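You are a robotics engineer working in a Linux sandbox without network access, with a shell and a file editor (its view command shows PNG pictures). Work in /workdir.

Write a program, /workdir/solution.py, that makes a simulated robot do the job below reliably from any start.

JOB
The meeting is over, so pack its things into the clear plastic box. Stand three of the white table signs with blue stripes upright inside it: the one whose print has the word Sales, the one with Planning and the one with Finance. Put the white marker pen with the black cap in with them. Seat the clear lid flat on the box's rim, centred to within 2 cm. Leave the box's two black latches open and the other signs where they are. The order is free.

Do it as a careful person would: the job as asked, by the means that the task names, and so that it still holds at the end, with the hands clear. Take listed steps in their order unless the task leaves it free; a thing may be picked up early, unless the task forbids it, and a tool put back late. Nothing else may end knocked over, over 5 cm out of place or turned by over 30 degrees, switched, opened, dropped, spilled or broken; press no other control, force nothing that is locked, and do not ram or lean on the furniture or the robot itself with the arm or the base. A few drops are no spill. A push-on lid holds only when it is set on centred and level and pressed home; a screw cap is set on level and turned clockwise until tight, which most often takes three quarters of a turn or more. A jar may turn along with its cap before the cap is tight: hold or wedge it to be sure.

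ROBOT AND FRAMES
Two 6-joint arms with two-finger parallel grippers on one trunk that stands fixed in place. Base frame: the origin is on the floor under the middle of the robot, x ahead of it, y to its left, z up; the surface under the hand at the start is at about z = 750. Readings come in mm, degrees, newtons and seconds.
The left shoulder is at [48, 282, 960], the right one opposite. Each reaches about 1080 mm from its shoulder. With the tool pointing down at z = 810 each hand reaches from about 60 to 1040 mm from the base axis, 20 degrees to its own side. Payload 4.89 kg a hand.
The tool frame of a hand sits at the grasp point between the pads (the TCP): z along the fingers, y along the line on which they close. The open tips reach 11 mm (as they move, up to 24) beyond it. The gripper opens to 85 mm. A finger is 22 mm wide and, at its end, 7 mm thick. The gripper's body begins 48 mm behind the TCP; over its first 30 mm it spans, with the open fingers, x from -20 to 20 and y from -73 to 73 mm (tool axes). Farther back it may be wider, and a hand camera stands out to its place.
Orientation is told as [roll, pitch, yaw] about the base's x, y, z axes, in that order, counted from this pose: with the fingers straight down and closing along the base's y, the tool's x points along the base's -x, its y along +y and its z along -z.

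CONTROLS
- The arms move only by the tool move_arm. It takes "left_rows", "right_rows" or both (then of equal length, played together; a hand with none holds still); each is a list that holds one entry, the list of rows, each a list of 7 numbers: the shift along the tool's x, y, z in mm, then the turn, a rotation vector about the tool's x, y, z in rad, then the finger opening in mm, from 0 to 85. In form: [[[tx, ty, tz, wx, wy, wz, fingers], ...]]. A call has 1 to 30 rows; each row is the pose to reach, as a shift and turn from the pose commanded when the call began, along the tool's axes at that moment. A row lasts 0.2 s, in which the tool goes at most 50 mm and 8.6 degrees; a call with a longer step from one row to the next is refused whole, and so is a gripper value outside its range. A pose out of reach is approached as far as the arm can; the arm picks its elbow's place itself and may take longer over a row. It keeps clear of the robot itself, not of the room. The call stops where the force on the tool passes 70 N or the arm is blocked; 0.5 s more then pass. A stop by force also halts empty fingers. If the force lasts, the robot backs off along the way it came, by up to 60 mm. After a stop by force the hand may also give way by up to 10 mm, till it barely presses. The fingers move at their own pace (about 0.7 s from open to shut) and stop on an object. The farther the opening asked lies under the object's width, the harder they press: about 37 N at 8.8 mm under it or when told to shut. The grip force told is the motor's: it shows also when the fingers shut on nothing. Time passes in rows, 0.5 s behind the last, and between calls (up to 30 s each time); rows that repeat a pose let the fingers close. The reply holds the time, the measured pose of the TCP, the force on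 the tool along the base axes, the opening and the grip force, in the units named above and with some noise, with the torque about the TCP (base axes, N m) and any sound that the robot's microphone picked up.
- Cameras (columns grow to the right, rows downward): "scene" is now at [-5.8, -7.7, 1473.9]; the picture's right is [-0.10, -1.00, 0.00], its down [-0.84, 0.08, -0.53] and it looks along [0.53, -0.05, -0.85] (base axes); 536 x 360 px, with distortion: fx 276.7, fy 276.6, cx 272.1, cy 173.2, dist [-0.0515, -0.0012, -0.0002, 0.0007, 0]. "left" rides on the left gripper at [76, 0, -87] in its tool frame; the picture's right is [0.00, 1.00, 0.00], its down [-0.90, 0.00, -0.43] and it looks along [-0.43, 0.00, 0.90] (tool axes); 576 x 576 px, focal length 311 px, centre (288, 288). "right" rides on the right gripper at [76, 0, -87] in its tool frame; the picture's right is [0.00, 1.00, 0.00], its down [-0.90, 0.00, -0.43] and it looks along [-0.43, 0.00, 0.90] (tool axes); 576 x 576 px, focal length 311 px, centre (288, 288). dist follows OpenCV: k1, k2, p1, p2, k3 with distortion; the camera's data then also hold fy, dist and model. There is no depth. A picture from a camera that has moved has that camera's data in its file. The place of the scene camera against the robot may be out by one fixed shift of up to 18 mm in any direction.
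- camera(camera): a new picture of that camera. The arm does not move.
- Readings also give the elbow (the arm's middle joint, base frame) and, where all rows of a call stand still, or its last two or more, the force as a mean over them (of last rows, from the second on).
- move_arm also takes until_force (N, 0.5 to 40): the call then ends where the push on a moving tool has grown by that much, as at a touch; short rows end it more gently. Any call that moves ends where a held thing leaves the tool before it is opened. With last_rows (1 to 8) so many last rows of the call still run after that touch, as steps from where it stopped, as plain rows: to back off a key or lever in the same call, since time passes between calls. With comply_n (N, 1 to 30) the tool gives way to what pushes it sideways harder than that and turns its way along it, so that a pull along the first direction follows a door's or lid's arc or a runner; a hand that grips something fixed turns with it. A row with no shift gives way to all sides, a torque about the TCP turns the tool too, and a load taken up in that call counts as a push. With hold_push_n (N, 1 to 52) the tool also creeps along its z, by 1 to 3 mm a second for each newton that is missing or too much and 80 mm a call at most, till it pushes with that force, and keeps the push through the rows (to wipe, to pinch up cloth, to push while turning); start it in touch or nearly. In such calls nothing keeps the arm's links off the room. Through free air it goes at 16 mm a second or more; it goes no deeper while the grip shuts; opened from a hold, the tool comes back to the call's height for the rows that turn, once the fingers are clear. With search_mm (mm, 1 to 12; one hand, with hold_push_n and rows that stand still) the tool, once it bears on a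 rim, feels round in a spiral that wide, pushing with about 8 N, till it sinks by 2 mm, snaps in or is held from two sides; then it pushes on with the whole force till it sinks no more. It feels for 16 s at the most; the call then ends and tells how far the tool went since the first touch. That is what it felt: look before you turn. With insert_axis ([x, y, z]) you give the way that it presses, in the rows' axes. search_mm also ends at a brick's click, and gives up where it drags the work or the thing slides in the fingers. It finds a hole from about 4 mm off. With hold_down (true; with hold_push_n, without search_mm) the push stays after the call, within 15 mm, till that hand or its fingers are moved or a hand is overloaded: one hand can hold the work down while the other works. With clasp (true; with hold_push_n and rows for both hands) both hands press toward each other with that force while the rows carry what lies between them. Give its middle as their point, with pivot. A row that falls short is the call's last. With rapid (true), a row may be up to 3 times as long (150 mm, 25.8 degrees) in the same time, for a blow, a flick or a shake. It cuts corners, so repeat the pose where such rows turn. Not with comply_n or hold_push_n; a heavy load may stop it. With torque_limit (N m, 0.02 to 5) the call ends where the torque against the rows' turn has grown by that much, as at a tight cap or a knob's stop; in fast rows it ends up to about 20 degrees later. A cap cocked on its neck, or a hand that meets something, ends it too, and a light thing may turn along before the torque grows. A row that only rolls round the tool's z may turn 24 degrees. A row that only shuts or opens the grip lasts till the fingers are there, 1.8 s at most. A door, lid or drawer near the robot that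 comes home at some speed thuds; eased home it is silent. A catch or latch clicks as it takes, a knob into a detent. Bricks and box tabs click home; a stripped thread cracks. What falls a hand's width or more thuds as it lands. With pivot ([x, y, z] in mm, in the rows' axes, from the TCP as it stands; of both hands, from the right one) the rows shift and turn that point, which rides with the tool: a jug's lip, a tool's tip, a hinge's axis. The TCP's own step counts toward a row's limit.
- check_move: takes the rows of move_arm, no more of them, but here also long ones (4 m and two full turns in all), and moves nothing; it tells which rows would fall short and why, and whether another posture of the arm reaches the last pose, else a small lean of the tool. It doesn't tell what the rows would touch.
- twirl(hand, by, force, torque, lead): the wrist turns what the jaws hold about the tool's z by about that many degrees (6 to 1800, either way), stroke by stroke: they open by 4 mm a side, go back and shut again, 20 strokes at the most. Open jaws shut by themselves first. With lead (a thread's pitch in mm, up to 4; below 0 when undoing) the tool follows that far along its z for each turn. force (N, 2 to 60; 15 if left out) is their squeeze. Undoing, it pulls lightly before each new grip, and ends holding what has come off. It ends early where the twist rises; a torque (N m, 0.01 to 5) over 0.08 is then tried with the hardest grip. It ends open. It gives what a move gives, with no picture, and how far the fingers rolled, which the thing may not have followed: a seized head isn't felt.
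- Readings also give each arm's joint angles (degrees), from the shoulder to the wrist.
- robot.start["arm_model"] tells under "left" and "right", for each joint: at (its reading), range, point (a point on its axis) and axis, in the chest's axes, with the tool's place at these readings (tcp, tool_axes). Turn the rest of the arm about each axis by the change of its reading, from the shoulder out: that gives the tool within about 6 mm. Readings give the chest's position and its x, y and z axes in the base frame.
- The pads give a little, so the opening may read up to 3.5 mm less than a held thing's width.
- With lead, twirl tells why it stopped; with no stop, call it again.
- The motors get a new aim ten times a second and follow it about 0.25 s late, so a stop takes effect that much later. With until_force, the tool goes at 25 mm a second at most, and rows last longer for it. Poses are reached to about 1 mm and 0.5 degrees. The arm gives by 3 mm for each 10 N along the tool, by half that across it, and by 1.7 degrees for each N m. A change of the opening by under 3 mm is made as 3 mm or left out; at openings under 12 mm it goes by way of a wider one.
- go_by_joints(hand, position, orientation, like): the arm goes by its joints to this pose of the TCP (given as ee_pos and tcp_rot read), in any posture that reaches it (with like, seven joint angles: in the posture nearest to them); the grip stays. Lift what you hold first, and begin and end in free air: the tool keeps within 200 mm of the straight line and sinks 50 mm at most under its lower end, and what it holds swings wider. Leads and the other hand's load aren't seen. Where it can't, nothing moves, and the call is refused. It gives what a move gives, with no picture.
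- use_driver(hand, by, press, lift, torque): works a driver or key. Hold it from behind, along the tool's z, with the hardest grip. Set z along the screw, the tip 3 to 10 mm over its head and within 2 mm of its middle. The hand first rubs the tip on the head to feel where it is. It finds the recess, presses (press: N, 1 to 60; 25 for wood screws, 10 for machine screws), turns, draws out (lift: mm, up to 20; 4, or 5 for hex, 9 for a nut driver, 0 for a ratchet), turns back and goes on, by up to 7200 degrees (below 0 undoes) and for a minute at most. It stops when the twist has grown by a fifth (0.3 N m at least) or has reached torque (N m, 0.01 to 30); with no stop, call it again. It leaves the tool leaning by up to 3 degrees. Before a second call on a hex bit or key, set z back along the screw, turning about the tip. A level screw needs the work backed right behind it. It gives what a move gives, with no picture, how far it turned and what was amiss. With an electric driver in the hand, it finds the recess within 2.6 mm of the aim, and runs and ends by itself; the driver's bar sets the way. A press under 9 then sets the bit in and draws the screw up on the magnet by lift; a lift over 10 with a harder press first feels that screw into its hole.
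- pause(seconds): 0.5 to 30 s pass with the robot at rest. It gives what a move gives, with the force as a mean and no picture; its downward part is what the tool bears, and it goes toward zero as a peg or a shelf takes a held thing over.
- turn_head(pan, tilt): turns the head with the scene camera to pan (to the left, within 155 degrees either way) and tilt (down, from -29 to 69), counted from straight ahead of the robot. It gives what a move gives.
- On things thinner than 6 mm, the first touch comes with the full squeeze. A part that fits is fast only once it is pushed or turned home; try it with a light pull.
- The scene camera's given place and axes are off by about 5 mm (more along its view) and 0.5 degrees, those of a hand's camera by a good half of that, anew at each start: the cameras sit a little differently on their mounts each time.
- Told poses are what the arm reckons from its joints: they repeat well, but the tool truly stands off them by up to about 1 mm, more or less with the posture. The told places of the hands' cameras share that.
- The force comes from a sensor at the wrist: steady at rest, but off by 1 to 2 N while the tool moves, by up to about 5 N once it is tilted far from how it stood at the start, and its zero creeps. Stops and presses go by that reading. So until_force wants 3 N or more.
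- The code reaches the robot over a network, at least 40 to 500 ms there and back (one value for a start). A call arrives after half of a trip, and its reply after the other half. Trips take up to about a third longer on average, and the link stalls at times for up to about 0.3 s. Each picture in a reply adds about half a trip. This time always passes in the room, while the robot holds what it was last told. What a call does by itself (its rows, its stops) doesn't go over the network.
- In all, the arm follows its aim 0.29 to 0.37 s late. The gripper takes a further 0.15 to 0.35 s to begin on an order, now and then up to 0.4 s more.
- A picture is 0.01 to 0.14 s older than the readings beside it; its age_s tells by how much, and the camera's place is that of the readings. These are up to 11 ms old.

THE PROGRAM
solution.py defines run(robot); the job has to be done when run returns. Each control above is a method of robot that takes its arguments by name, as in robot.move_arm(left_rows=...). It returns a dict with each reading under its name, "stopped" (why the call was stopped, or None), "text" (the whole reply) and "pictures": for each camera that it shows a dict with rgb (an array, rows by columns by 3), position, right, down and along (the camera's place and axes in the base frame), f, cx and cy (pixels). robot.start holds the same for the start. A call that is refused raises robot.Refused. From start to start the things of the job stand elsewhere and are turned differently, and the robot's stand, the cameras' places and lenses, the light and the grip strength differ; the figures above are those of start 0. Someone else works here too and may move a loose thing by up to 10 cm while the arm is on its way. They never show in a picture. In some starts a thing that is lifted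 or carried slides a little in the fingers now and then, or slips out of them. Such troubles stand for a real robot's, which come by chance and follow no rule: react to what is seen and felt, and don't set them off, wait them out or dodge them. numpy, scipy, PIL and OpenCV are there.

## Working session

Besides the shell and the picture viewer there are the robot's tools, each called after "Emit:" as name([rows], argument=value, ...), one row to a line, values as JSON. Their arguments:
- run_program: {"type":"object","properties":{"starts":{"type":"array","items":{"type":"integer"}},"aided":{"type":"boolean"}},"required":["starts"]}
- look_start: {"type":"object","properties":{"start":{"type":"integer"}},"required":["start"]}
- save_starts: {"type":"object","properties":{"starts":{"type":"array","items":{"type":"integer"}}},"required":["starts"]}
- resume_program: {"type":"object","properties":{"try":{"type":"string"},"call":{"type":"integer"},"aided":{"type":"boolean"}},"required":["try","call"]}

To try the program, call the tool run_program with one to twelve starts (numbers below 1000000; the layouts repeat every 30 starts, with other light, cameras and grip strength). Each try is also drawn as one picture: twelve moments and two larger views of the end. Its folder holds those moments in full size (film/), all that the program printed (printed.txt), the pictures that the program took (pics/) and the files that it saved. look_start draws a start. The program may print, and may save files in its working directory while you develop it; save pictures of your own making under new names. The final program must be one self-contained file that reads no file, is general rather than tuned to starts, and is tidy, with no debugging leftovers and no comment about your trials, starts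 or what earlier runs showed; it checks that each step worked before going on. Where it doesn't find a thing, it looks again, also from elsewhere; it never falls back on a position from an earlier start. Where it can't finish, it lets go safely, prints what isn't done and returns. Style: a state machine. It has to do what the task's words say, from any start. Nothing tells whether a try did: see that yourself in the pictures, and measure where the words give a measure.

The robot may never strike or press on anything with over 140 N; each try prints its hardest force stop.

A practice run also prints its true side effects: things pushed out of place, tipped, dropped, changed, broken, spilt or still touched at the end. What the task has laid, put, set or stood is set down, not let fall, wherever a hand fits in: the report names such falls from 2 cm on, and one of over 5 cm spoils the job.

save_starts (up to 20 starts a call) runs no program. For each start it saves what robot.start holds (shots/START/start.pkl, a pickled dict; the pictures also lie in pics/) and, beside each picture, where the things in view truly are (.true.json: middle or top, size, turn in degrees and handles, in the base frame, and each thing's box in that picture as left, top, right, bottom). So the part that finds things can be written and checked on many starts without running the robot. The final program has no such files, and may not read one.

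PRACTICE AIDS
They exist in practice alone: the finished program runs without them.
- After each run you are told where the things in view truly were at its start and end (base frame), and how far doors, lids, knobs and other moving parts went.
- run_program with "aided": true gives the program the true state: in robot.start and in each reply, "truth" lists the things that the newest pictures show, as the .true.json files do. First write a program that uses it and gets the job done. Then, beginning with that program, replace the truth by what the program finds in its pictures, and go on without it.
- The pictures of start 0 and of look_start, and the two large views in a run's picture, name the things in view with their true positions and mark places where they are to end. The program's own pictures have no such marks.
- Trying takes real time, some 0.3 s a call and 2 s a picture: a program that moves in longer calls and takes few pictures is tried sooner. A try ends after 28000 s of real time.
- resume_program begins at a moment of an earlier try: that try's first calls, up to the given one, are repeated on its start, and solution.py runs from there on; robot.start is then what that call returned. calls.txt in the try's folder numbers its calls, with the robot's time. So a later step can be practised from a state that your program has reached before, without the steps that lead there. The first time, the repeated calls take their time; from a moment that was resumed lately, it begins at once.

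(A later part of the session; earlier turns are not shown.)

```bash
cd /workdir; cat /tmp/t7.py; cat src/p6_job.py
```

```text
from fake import *
import sys
rng=np.random.default_rng(0)
for n in (map(int,sys.argv[1:]) if sys.argv[1:] else range(30)):
    j=world(n); out=[]
    for name in ['pen','Sales','Planning','Finance','lid']:
        th=j.by[name]; t0=time.time(); j.subject=th
        if name=='lid':
            j.packed=lambda:True
        st=j.plan(); p=j.transfer
        if p is None: out.append('%s NONE'%name); continue
        out.append('%s %s%s%s r%.0f,%.0f y%+.0f x%d %.1fs'%(name[:3],p.arm.name[0],'' if j.into_box else ' DESK',' SNUG'*(p.opening<p.grip.opening),*p.grasp[3:5],p.setting[5]-p.grasp[5],len(p.exit),time.time()-t0))
        th.frame=p.goal; th.placed=True
    print(n,' | '.join(out))


# ---------------------------------------------------------------- the job

WORKSPACE = (150, 950, -900, 850)
SURVEY_HEIGHT = DESK + 440
# x, y, pitch and yaw of the hand
SURVEY = {"left": [(330, 320, -5, 0), (520, 500, -10, -90), (660, 380, 20, 0), (600, 200, -25, 0), (520, 130, -10, 90)],
          "right": [(330, -380, -5, 0), (520, -520, -10, 90), (660, -400, 20, 0), (600, -330, -25, 0),
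                    (520, -200, -10, -90)]}
SURVEY_SHIFTS = [(0, 0, 0), (60, 80, 25), (-40, -80, -25), (40, -40, 40), (-30, 50, -40)]
# distance and slant of a close look
CLOSE_LOOK = {"sign": (290, 50), "pen": (300, 10), "lid": (400, 10), "box": (430, 10)}
WIDE_LOOK = {"sign": (450, 28), "pen": (450, 28), "lid": (600, 15), "box": (600, 15)}
SIGN_SPACING = 64.0
MAX_TRIES, MAX_SEARCHES, MAX_SETBACKS, MAX_STEPS = 12, 3, 30, 600


class State(enum.Enum):
    START = enum.auto()
    SURVEY = enum.auto()
    CHOOSE = enum.auto()
    INSPECT = enum.auto()
    SEARCH = enum.auto()
    PLAN = enum.auto()
    APPROACH = enum.auto()
    TAKE = enum.auto()
    CARRY = enum.auto()
    SET_DOWN = enum.auto()
    RECOVER = enum.auto()
    FINISH = enum.auto()
    DONE = enum.auto()


class Job:
    """The state machine. Each state is the method of its name, and returns the next state."""

    def __init__(self, robot):
        self.link = Link(robot)
        self.arms = [Arm(self.link, "left"), Arm(self.link, "right")]
        self.box, self.lid, self.pen, self.screen = (
            Thing(kind, np.eye(4), kind, lost=True) for kind in ("box", "lid", "pen", "screen"))
        self.things = [self.box, self.lid, self.pen, self.screen, Thing("stand", standing(0, 0, 0))]
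        self.planner = Planner(self.arms, self.things, self.screen)
        self.arm = self.arms[0]     # the one that may be away from its parking pose
        self.subject = None         # the thing that is being dealt with
        self.just_seen = None
        self.transfer = None
        self.into_box = True
        self.way_out = []
        self.surveys = 0

    def run(self):
        state, steps, setbacks = State.START, 0, 0
        while state is not State.DONE:
            steps += 1
            if steps > MAX_STEPS or setbacks > MAX_SETBACKS:
                state = State.FINISH
            try:
                state = getattr(self, state.name.lower())()
            except Exception as setback:
                print(f"Setback in {state.name}: {setback}")
                setbacks += 1
                state = State.DONE if state is State.FINISH else State.RECOVER
        left = self.undone()
        print("Not done: " + "; ".join(left) + "." if left else "All is packed and the lid is seated.")

    # ---- what is known

    @property
    def signs(self):
        return [thing for thing in self.things if thing.kind == "sign"]

    @property
    def wanted_signs(self):
        return [sign for sign in self.signs if sign.name in WORDS]

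    @property
    def contents(self):
        """What has to go into the box, as far as it has been found."""
        return [self.pen] + self.wanted_signs

    def in_box(self, thing):
        points = apply(inverse(self.box.frame), thing.points())
        return bool((np.abs(points[:, :2]) < MOUTH_HALF).all() and points[:, 2].max() < BOX_RIM - 10)

    def stands_in_box(self, sign):
        return self.in_box(sign) and lean(sign.frame) < 5

    def done(self, thing):
        """Whether the thing was set down and seen in its place. A sign must also leave room for the others."""
        if self.box.lost or thing.lost or thing.doubted or not thing.placed:
            return False
        local = inverse(self.box.frame) @ thing.frame
        if thing is self.lid:
            return bool(np.hypot(*local[:2, 3]) < 8 and abs(local[2, 3] - LID_SEAT) < 4 and lean(local) < 1.5)
        if thing is self.pen:
            return self.in_box(thing)
        ends = apply(local, [(-SIGN_HALF, 0, 0), (SIGN_HALF, 0, 0)])[:, 1]
        in_line = np.abs(ends - SIGN_SPACING * round(ends.mean() / SIGN_SPACING)).max() < 14
        return self.stands_in_box(thing) and (in_line or all(map(self.stands_in_box, self.wanted_signs)))

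    def packed(self):
        return sum(self.done(thing) for thing in self.contents) == len(WORDS) + 1

    def undone(self):
        packed = [thing.name for thing in self.contents if self.done(thing)]
        left = [f"the {word} sign is not standing in the box" for word in WORDS if word not in packed]
        left += ["the pen is not in the box"] * (self.pen.name not in packed)
        return left + ["the lid is not seated on the box"] * (not self.done(self.lid))

    def rank(self, thing):
        """First what has fallen over or onto the box, from the top down, then the pen; last what keeps failing."""
        points = apply(inverse(self.box.frame), thing.points())
        astray = lean(thing.frame) > 5 or (np.abs(points[:, :2]) < RIM_HALF).all(1).any()
        return thing.tries // 5, -thing.middle[2] * astray, thing is not self.pen, thing.tries

    def goals(self, thing):
        """Costs and frames of the places at which the thing should end."""
        if not self.into_box:
            return self.planner.free_places(thing)
        if thing is self.lid:
            return [(0, self.box.frame @ shift(z=LID_SEAT))]
        floor = self.box.frame @ shift(z=BOX_FLOOR)
        if thing is self.pen:
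            return [(abs(across) / 10, floor @ standing(end * 110, across, 90, 0))
                    for end in (-1, 1) for across in (0, -20, 20)]
        return [(abs(abs(along) - 35) / 8, floor @ shift(along, slot * SIGN_SPACING))
                for along in (-35, 35, -45, 45, -20, 20, 0) for slot in (-1, 0, 1)]

    def update(self, thing, frame):
        """Take over a newly seen frame. What stands in the box goes along with it, and rests on its floor."""
        if thing is self.box and not thing.lost:
            travel = displacement(thing, Thing("box", frame))
            frame = frame @ turn("z", 180 * round((heading(thing.frame) - heading(frame)) / 180))
            for other in self.contents + [self.lid]:
                if travel > 8 and other.placed and apart(other.frame, thing.frame) < RIM_HALF[0]:
                    other.frame = frame @ inverse(thing.frame) @ other.frame
                    other.doubted |= travel > 30
        thing.frame, thing.lost = frame, False
        if thing in self.contents and not self.box.lost and self.in_box(thing):
            thing.frame = shift(z=max(0, DESK + BOX_FLOOR - thing.lowest)) @ frame

    def covered(self):
        """Whether the lid lies on the box or leans against it."""
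        if self.lid.lost or self.box.lost:
            return False
        points = apply(inverse(self.box.frame), self.lid.points())
        return bool(((np.abs(points[:, :2]) < RIM_HALF).all(1) & (points[:, 2] > 60)).any())

    def possible(self, thing):
        """False for what would lie in the desk or on its head, and for a lid that dips into the box or floats."""
        if thing.lowest < DESK - 15 or lean(thing.frame) > 150:
            return False
        if thing.kind != "lid" or self.box.lost:
            return True
        points = apply(inverse(self.box.frame), thing.points())
        over = points[(np.abs(points[:, :2]) < FLOOR_HALF).all(1), 2]
        return over.min() > BOX_RIM - 30 if len(over) else thing.lowest < DESK + 25

    def sight(self, thing, view):
        """The thing as the view shows it near its last place, or None. A sign is best known by its word."""
        signs = [sign for sign in self.signs if sign.name and not sign.lost and sign is not thing]
        toward_eye = thing.face * np.sign((view.eye - thing.middle) @ thing.face)
        view = view.without([sign for sign in signs if (sign.middle - thing.middle) @ toward_eye > 0])
        alone = view.without(signs) if thing.kind == "sign" else view
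        same = Thing(thing.kind, thing.frame)
        settle([view, *thing.views], same)
        if thing.kind == "sign" and lean(thing.frame) > 5:
            found = [upended([view, *thing.views], same)]
        else:
            found = spot([view], thing.kind, [attitude(thing.frame)], around(thing, 115), signs)
        merits = {}
        for other in filter(self.possible, found + [same]):
            word, by_word = None, False
            if thing.name in WORDS:
                word = read(view, other)
                by_word = word or (view.readable(other) and not self.stands_in_box(other))
            if word == thing.name if by_word else strength([alone], other) >= PROOF[thing.kind]:
                merits[other] = strength([view], other) + 0.04 * (other is same) + 0.12 * bool(word)
        return max(merits, key=merits.get, default=None)

    def mixed_up(self, thing, view):
        """If another of the three signs is found in this one's place, change their names over."""
        word = read(view, thing) if thing.name in WORDS else None
        for other in self.wanted_signs:
            if other is not thing and other.name == word:
                other.name, thing.name = thing.name, other.name
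                other.placed = thing.placed = other.placed and thing.placed
                other.doubted = thing.doubted = True
                return True
        return False

    # ---- moves

    def drive(self, arm, goal):
        ways = self.planner.routes(arm, arm.aim, arm.unwound(goal), max(arm.opening, arm.width))
        for way in itertools.islice(ways, 3):
            if arm.reaches(way):
                arm.follow(way)
                return True
        return False

    def travel(self, arm, goal, opening=OPEN):
        """Bring the empty hand to the goal, the other arm being parked first. False if there is no way."""
        if arm is not self.arm:
            if not self.drive(self.arm, self.arm.park):
                return False
            self.arm = arm
        arm.opening = opening
        return self.drive(arm, goal)

    def look(self, thing, distance, slant):
        for arm, pose in self.planner.looks(thing, distance, slant)[:12]:
            if self.travel(arm, pose):
                return View(arm.picture(), arm)
        return None

    def lose_load(self):
        """What the hand held has left it, and has to be searched for from there."""
        thing, self.arm.load = self.arm.load, None
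        thing.frame, thing.lost = self.arm.frame @ inverse(self.transfer.grip.hold), True
        thing.forget_looks()

    def let_go(self):
        """Lower what the hand holds until it rests on something, and open the fingers."""
        arm = self.arm
        start = arm.aim
        arm.feel(at_height(start, DESK + 15))
        self.lose_load()
        arm.grip(self.transfer.grip.opening)
        arm.follow([start], 25)

    # ---- states

    def start(self):
        for arm in self.arms:
            arm.follow([arm.park])
        return State.SURVEY

    def survey(self):
        """Look over the whole desk with both hands' cameras, for all that is still missing."""
        dx, dy, spin = SURVEY_SHIFTS[self.surveys]
        self.surveys += 1
        views, pads = [], []
        for arm in self.arms:
            pictures, mounts = [], []
            for x, y, pitch, yaw in SURVEY[arm.name]:
                if self.travel(arm, np.array([x + dx, y + dy, SURVEY_HEIGHT, 0, pitch, yaw + spin])):
                    pictures.append(arm.picture())
                    mounts.append(inverse(arm.frame) @ camera_frame(pictures[-1]))
            if pictures and not arm.lens_steps.any():
                arm.mount = np.mean(mounts, 0)
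                pads.append(calibrate(arm, pictures))
            views += [View(picture, arm) for picture in pictures]
        if not views:
            raise Setback("no picture of the desk could be taken")
        if self.screen.lost:
            screen = spot(views, "screen", [shift(z=DESK)], (650, 1050, -200, 250))[0]
            if support(views, screen) < PROOF["screen"]:
                return State.CHOOSE
            self.update(self.screen, screen.frame)
            self.things.append(Thing("shelf", screen.frame @ shift(*SHELF_PLACE)))
        for thing in [self.box, self.lid] + self.contents:
            if thing.lost:
                thing.forget_looks()
                self.rediscover(thing, views, WORKSPACE)
                thing.searches = MAX_SEARCHES if thing.lost else 0
        if len(self.wanted_signs) < len(WORDS):
            known = [sign for sign in self.signs if not sign.lost]
            self.things += distinct(views, spot(views, "sign", [shift(z=DESK)], WORKSPACE, known, 9), known)
        if len(pads) == len(self.arms):
            plain = [thing for thing in [self.box, self.lid, *self.signs]
                     if not thing.lost and strength(views, thing) > 0.3]
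            fit(sightings(views, plain) + pads, plain, (1.5, 0), arms=self.arms)
        return State.CHOOSE

    def rediscover(self, thing, views, region):
        """Take the likeliest place of a lost thing from the views. A close look has to confirm it."""
        known = [other for other in self.planner.obstacles(thing) if other.kind == thing.kind]
        views, proof = [view.without(known) for view in views], PROOF[thing.kind]

        plain = spot(views, thing.kind, fallen_rests(thing.kind) if thing.tries else [shift(z=DESK)], region, known, 3)
        askew = []
        if thing is self.lid and not self.box.lost:
            if not any(strength(views, other) > 1.3 * proof and self.possible(other) for other in plain):
                askew = sift(views, "lid", "outline", leaning_lids(self.box))
        elif thing.kind == "sign" and region is not WORKSPACE and len(views) > 1:
            askew = sift(views, "sign", "sign", tumbled_signs(views, region))
            askew += [upended(views, other) for other in askew]

        def merit(other):
            errors = sum(displacement(other, wrong) < 15 for wrong in thing.mistakes)
            return support(views, other) * (1 if other in plain else 0.9) / 2 ** errors

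        found = [other for other in plain + askew
                 if merit(other) > proof and strength(views, other) > 0.5 * proof and self.possible(other)]
        if found:
            self.update(thing, max(found, key=merit).frame)
            thing.doubted = thing is self.box or thing.tries > 0

    def choose(self):
        """Decide what to do next: find, confirm, or move something."""
        can_survey = self.surveys < len(SURVEY_SHIFTS)
        if self.screen.lost:
            return State.SURVEY if can_survey else State.FINISH
        active = [thing for thing in [self.box, self.lid] + self.contents if thing.tries < MAX_TRIES]
        missing = [thing for thing in active if thing.lost and not self.covered()]
        for self.subject in missing:
            if self.subject.searches < MAX_SEARCHES:
                return State.SEARCH
        for self.subject in sorted(self.signs, key=lambda sign: -sign.place[1]):
            if not self.subject.name:
                return State.INSPECT
        if can_survey and (missing or len(self.wanted_signs) < len(WORDS)):
            return State.SURVEY
        active = [thing for thing in active if not thing.lost]
        if self.box not in active or not self.undone():
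            return State.FINISH
        for self.subject in active:
            if self.subject.doubted:
                return State.INSPECT
        todo = [self.lid] if self.packed() or self.covered() else [t for t in self.contents if not self.done(t)]
        todo = [thing for thing in todo if thing in active]
        if not todo:
            return State.FINISH
        self.subject = min(todo, key=self.rank)
        return State.PLAN if self.subject is self.just_seen else State.INSPECT

    def inspect(self):
        """Take a close look at the subject to confirm and refine its place, and read it if it is a new sign."""
        thing, self.just_seen = self.subject, None
        for _ in range(2):
            view = self.look(thing, *CLOSE_LOOK[thing.kind])
            if view is None:
                break
            thing.eyes.append(view.eye)
            seen = self.sight(thing, view)
            if seen is None:
                if self.mixed_up(thing, view):
                    return State.CHOOSE
                continue
            thing.rechecked = thing.rechecked and displacement(seen, thing) < 8
            self.update(thing, seen.frame)
            if not thing.name:
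                word = read(view, thing)
                if word and word not in [sign.name for sign in self.signs]:
                    thing.name = word
                elif view.readable(thing):
                    thing.name = "other sign"
                else:
                    continue
            thing.forget_looks()
            thing.doubted, self.just_seen = False, thing
            return State.CHOOSE
        if thing.name:
            thing.mistakes.append(Thing(thing.kind, thing.frame))
            thing.lost, thing.tries = True, thing.tries + 1
        elif view is None or seen:
            thing.name = "other sign"
        else:
            self.things.remove(thing)
        return State.CHOOSE

    def search(self):
        """Look for a lost thing round the place where it was last, from new sides each time."""
        thing = self.subject
        thing.searches += 1
        thing.vanished_at = thing.vanished_at or tuple(thing.middle[:2])
        area = Thing("pen", standing(*thing.vanished_at, 30 * thing.searches, DESK + 40), eyes=thing.eyes)
        for _ in range(4):
            view = self.look(area, *WIDE_LOOK[thing.kind])
            if view:
                thing.eyes.append(view.eye)
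                thing.views.append(view)
        if thing.views:
            self.rediscover(thing, thing.views, around(area, 300))
            thing.doubted, thing.eyes = True, thing.eyes if thing.lost else []
        return State.CHOOSE

    def plan(self):
        """Choose arm, grip and goal. What cannot go straight into the box is first put on a free part of the desk."""
        thing, self.just_seen = self.subject, None
        thing.tries += 1
        ready = thing is not self.lid or self.packed()
        ways = [(True, False)] * ready + [(False, True)] * (thing.kind == "sign") + [(False, False)]
        for snug, (self.into_box, by_foot) in itertools.product((False, True), ways):
            self.transfer = self.planner.transfer(thing, self.goals(thing), by_foot, snug)
            if self.transfer:
                return State.APPROACH
        thing.tries += MAX_TRIES // 4
        return State.CHOOSE

    def approach(self):
        """Go over the thing, see that it is still there, and bring the open fingers round it."""
        plan, thing = self.transfer, self.subject
        arm, peek = plan.arm, plan.hover
        thing.misses.append(plan.grasp)
        if thing.kind == "sign":
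            poses = [moved(plan.hover, *(side * thing.frame[:2, 1])) for side in (0, -75, 75)]
            poses = [pose for pose in poses if self.planner.path_room(arm, [plan.hover, pose], 40) >= MARGIN] or [peek]
            peek = max(poses, key=lambda pose: min(0.0016, legibility(apply(frames_of(pose), arm.mount[:3, 3]), thing)))
        if not self.travel(arm, peek, plan.opening):
            return State.CHOOSE
        view = View(arm.picture(), arm)
        seen = self.sight(thing, view)
        changed = displacement(seen, thing) > 8 if seen else strength([view], thing) < 0.7 * PROOF[thing.kind]
        if changed and not thing.rechecked:
            thing.rechecked = True
            thing.misses.pop()
            return State.CHOOSE
        arm.follow([plan.hover], 25)
        if not arm.reaches([plan.grasp, *plan.exit]):
            return State.CHOOSE
        self.way_out = [plan.hover]
        up = thing.frame[:3, 2] if thing is self.lid else -frames_of(plan.grasp)[:3, 2]
        if thing is self.lid:
            touched = arm.feel(moved(plan.grasp, *(14 * up)), 5) or arm.feel(moved(plan.grasp, *(-12 * up)), 3, 1.5)
        else:
            touched = arm.feel(plan.grasp, 5)
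        if touched and (arm.aim[:3] - plan.grasp[:3]) @ up > (4.5 if thing is self.lid else 8):
            raise Setback(f"the fingers met something before they were round the {thing.name}")
        if touched and thing is not self.lid:
            arm.play(np.array([moved(arm.aim, *(3.2 * up))] * 2))
        return State.TAKE

    def take(self):
        """Shut the fingers, check the grip and lift."""
        plan, thing, arm = self.transfer, self.subject, self.arm
        arm.grip(0)
        if not -2.5 < arm.width - HELD_WIDTH[thing.kind] < (6 if plan.grip.by_foot else 3):
            arm.grip(plan.opening)
            raise Setback(f"the fingers did not close on the {thing.name}")
        thing.misses, thing.mistakes, thing.searches = [], [], 0
        thing.placed = thing.rechecked = False
        arm.load, arm.load_width, self.way_out = thing, min(arm.width, HELD_WIDTH[thing.kind]), plan.exit[-1:]
        arm.follow(plan.exit, 20, 4)
        self.way_out = []
        return State.CARRY

    def carry(self):
        """Bring the thing over its goal, and see that the box is still there."""
        plan, thing, arm = self.transfer, self.subject, self.arm
        options = self.planner.settings(arm, thing, plan.grip, arm.aim, self.goals(thing))
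        options = [option for option in options
                   if all(np.linalg.norm(option[2][:3] - pose[:3]) > 80 for pose in plan.barred)]
        ways = ((goal, setting, way) for _, goal, setting in options[:20]
                for way in self.planner.carries(arm, thing, plan.grip.hold, arm.aim, goal, setting)
                if arm.reaches(way))
        plan.goal, plan.setting, way = next(ways, (None, None, None))
        if way is None:
            raise Setback(f"there is no free way for the {thing.name}")
        arm.follow(way, 24, 5)
        if not arm.reaches([plan.setting, *plan.retreat(plan.setting, arm.aim)]):
            plan.barred.append(plan.setting)
            return State.CARRY
        if self.into_box:
            view = View(arm.picture(), arm)
            seen = self.sight(self.box, view)
            if seen and displacement(seen, self.box) > 8 and support([view], seen) > support([view], self.box) + 0.08:
                self.update(self.box, seen.frame)
                return State.CARRY
        return State.SET_DOWN

    def set_down(self):
        """Lower the thing until it rests, let go and draw back."""
        plan, thing, arm = self.transfer, self.subject, self.arm
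        self.way_out = [arm.aim]
        if thing is self.lid and self.into_box:
            self.hook_lid()
        elif not arm.feel(moved(plan.setting, z=9)):
            arm.feel(moved(plan.setting, z=-12), step=1.5)
        if arm.aim[2] - plan.setting[2] > 35:
            raise Setback(f"the {thing.name} met something above its place")
        arm.load = None
        thing.frame, thing.placed, thing.doubted = plan.goal, True, True
        if self.into_box:
            last = thing is not self.lid and all(other.placed for other in self.contents)
            for other in [self.box] + self.wanted_signs * last:
                other.doubted = True
        self.way_out = plan.retreat(arm.aim, self.way_out[0])
        arm.grip(RIGHTING_OPENING if plan.grip.by_foot else plan.grip.opening - 4)
        for speed in (4, 15, 25) if plan.grip.by_foot else (25,):
            arm.follow(self.way_out[:1], speed)
            self.way_out.pop(0)
        return State.CHOOSE

    def hook_lid(self):
        """Work the far skirt of the lid down over the rim, draw the box square with it, and lower the near side."""
        plan, arm = self.transfer, self.arm
        tool = frames_of(plan.setting)
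        far = plan.goal[:3, 3] - tool[:3, 3]
        axes = plan.goal @ turn("z", 90 * round((np.degrees(np.arctan2(far[1], far[0])) - heading(plan.goal)) / 90))
        axes[:3, 3] = tool[:3, 3]

        def pose(ahead, aside, up, tilt):
            frame = axes @ shift(ahead, aside, up) @ turn("y", tilt) @ inverse(axes) @ tool
            return arm.unwound(pose_of(frame))

        arm.follow([pose(5, 0, 55, 5)], 10, 2)
        arm.feel(pose(5, 0, 20, 5), 6)
        for ahead, aside, tilt in ((5, 5, 5.3), (4, -5, 5.6), (3, 3, 6), (0, 1, 6), (-10, 1, 6), (-8, 1, 5.5)):
            arm.feel(pose(ahead, aside, 20, tilt), 12, 3)
        if not arm.feel(pose(-8, 1, 2, 1), 6, 2):
            arm.feel(pose(-8, 1, -6, 0), 5, 1.5)

    def recover(self):
        """Get clear after a setback, and doubt all near the hand that may have been disturbed."""
        arm, self.just_seen = self.arm, None
        for thing in [self.box, self.lid] + self.contents:
            sheltered = thing is not self.lid and self.done(thing) and (thing is self.pen or self.subject is self.lid)
            if apart(thing.frame, arm.frame) < 200 + EXTENTS[thing.kind] and not sheltered:
                thing.doubted = True
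        if arm.load is not None and not arm.holding:
            self.lose_load()
            self.link.call("pause", seconds=1.5)
        rise = 30 if arm.aim[2] < SURVEY_HEIGHT else 0
        ways = [self.way_out] + [[moved(arm.aim, x, y, rise)] for x, y in ((0, 0), (30, 0), (0, 30), (0, -30))]
        self.way_out = []
        arm.follow(next((way for way in ways if way and arm.reaches(way)), ways[1]), 20)
        if arm.load is None:
            return State.CHOOSE
        if self.into_box:
            self.into_box = False
            return State.CARRY
        self.let_go()
        return State.CHOOSE

    def finish(self):
        """Put down what is still held, and take the hands clear."""
        if self.arm.holding:
            self.let_go()
        self.arm.load = None
        if not self.drive(self.arm, self.arm.park):
            self.arm.follow([at_height(self.arm.aim, SURVEY_HEIGHT)], 20)
        return State.DONE


def run(robot):
    Job(robot).run()
```

```bash
cd /workdir; timeout 560 ./py /tmp/t7.py 2>&1 | tail -40
```

```text
0 pen l r-8,-0 y-3 x2 0.5s | Sal r r-10,-15 y-1 x4 0.6s | Pla r r0,30 y-133 x2 0.5s | Fin l r0,-0 y+100 x2 1.5s | lid r r-16,-0 y+79 x2 0.1s
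1 pen l r0,15 y-17 x2 0.5s | Sal r r18,-0 y+156 x4 0.4s | Pla r r0,-0 y+116 x2 0.6s | Fin l r0,-0 y-40 x2 1.0s | lid r r-16,-0 y+70 x2 0.1s
2 pen l r14,15 y-186 x2 0.8s | Sal r r0,-0 y+13 x4 0.2s | Pla r r0,-0 y-50 x2 0.4s | Fin l r0,-0 y+10 x2 1.0s | lid r r-16,-0 y+83 x2 0.1s
3 pen l r0,-0 y+3 x2 0.4s | Sal l r18,-0 y-9 x4 0.6s | Pla r r0,-0 y-61 x2 0.8s | Fin l r0,-0 y+7 x2 0.7s | lid r r-16,-0 y+85 x2 0.1s
4 pen l r-19,-0 y+19 x2 0.4s | Sal r r0,-0 y+26 x2 0.2s | Pla r r0,-0 y+65 x2 0.8s | Fin l r0,-0 y+32 x2 0.8s | lid r r-16,-0 y+101 x2 0.1s
5 pen l r0,-0 y+1 x2 0.2s | Sal r r0,-0 y-1 x4 0.2s | Pla r r0,-0 y+110 x2 0.8s | Fin l r0,-0 y-18 x2 0.9s | lid r r16,-0 y-97 x2 0.1s
6 pen l r0,-0 y-6 x2 0.3s | Sal r r10,-0 y+12 x4 0.2s | Pla r r0,-0 y+122 x2 1.0s | Fin l r0,-0 y-86 x2 0.7s | lid r r-16,-0 y+76 x2 0.1s
7 pen l r0,-0 y+1 x2 0.2s | Sal r r-10,-0 y-5 x2 0.2s | Pla r r0,-0 y+24 x2 0.7s | Fin l r10,-0 y+18 x2 0.9s | lid r r-16,-0 y+83 x2 0.1s
8 pen l r-8,-0 y+23 x2 0.4s | Sal r r-18,-0 y+11 x4 0.3s | Pla r r0,15 y-40 x2 0.2s | Fin l r0,-0 y+35 x2 1.1s | lid r r-16,-0 y+105 x2 0.1s
9 pen l r-14,-0 y+17 x2 0.2s | Sal r r0,-0 y-6 x4 0.2s | Pla r r0,-0 y-23 x2 0.4s | Fin r r0,-0 y+26 x2 1.2s | lid r r-16,-0 y+99 x2 0.1s
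10 pen l r0,-0 y+1 x2 0.2s | Sal l r-26,-0 y-8 x4 0.4s | Pla r r0,-0 y+25 x2 0.7s | Fin l r0,-0 y-2 x2 0.9s | lid r r16,-0 y-97 x4 0.2s
11 pen l r0,-0 y+1 x2 0.2s | Sal r r10,-0 y-17 x4 0.2s | Pla r r0,-0 y-24 x2 0.5s | Fin l r0,-0 y+11 x2 0.5s | lid r r-16,-0 y+83 x2 0.1s
12 pen l r0,-0 y+1 x2 0.2s | Sal r r-18,-0 y-11 x4 0.2s | Pla r r0,-0 y+31 x2 0.7s | Fin l r0,-0 y+24 x2 1.0s | lid r r-16,-0 y+83 x2 0.1s
13 pen l r0,-0 y+1 x2 0.2s | Sal r r0,-0 y-22 x4 0.2s | Pla r r0,-0 y+73 x2 0.8s | Fin l r0,-0 y+18 x2 1.0s | lid r r-16,-0 y+83 x2 0.1s
14 pen l r0,-0 y+1 x2 0.2s | Sal r r0,-0 y-8 x2 0.2s | Pla r r0,-0 y+64 x2 0.8s | Fin l r0,-0 y+29 x2 0.8s | lid r r-16,-0 y+83 x2 0.1s
15 pen l r-8,-0 y-6 x2 0.5s | Sal r r0,-0 y-29 x4 0.3s | Pla r r0,-0 y+75 x2 0.7s | Fin l r0,-0 y-7 x2 0.9s | lid r r16,-0 y-104 x2 0.1s
16 pen l r0,-0 y-6 x2 0.2s | Sal r r0,-0 y-2 x2 0.2s | Pla r r0,-0 y-50 x2 0.4s | Fin l r0,-0 y-2 x2 0.9s | lid r r-16,-0 y+76 x2 0.1s
17 pen l r0,-0 y+1 x2 0.3s | Sal r r0,-0 y-22 x4 0.4s | Pla r r0,-0 y-21 x2 1.0s | Fin l r-10,-0 y+9 x2 0.3s | lid r r-16,-0 y+83 x2 0.1s
18 pen l r0,-0 y+1 x2 0.2s | Sal r r-18,-0 y-13 x4 0.3s | Pla r r0,-0 y+3 x2 0.5s | Fin l r0,-0 y-4 x2 0.8s | lid r r16,-0 y-97 x2 0.1s
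19 pen l r0,-0 y-3 x2 0.4s | Sal r r0,-0 y-26 x4 0.4s | Pla r r0,-0 y-2 x2 0.9s | Fin l r10,-0 y+8 x2 1.3s | lid r r-16,-0 y+79 x2 0.1s
20 pen l r0,-0 y-88 x2 0.6s | Sal r r-10,-0 y-89 x4 0.3s | Pla r r0,-0 y-28 x2 1.1s | Fin l r-10,-0 y-90 x4 0.7s | lid r r-16,-0 y-6 x2 0.1s
21 pen l r-19,-0 y-1 x2 1.6s | Sal r SNUG r-38,-0 y+0 x4 1.1s | Pla r r0,-0 y+33 x2 1.2s | Fin l r-10,-0 y+12 x2 1.0s | lid r r-16,-0 y+81 x2 0.1s
22 pen l r0,-0 y-9 x2 0.4s | Sal r r0,-0 y+2 x2 0.4s | Pla r r0,-0 y+82 x2 1.2s | Fin l r0,-0 y-10 x2 1.3s | lid r r-16,-0 y+73 x2 0.1s
23 pen l r0,-0 y-3 x2 1.3s | Sal r r0,30 y+0 x2 0.7s | Pla r r0,15 y+61 x2 2.8s | Fin l r0,-0 y-14 x2 1.3s | lid r r-16,-0 y+79 x2 0.1s
24 pen l r0,-0 y+1 x2 0.3s | Sal r r-18,-0 y+0 x4 0.3s | Pla r r0,-0 y-53 x2 0.6s | Fin l r0,-0 y+37 x2 1.4s | lid r r16,-0 y-97 x2 0.2s
25 pen l r0,-0 y+1 x2 0.3s | Sal r r0,-0 y-24 x4 0.3s | Pla r r0,-0 y+53 x2 1.2s | Fin l r0,-0 y+48 x2 1.4s | lid r r-16,-0 y+83 x2 0.1s
26 pen l r0,-0 y-12 x2 0.4s | Sal r r-10,-0 y-21 x2 0.4s | Pla r r0,-0 y+101 x2 1.2s | Fin l r0,-0 y+13 x2 0.9s | lid r r-16,-0 y+70 x2 0.1s
27 pen l r0,-0 y-12 x2 0.4s | Sal r r0,-15 y-14 x2 0.6s | Pla r r0,15 y-4 x2 1.3s | Fin l r0,-0 y+6 x2 1.1s | lid r r-16,-0 y+70 x2 0.1s
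28 pen l r8,0 y-181 x2 1.5s | Sal r r0,-0 y-24 x4 0.4s | Pla r r0,-0 y+120 x2 1.5s | Fin l r0,-0 y-3 x2 1.1s | lid r r-16,-0 y+81 x2 0.1s
29 pen l r0,-0 y+1 x2 0.2s | Sal r r0,-0 y-22 x4 0.2s | Pla r r0,-0 y-35 x2 0.9s | Fin l r0,-0 y+31 x2 1.1s | lid r r-16,-0 y+83 x2 0.1s
```

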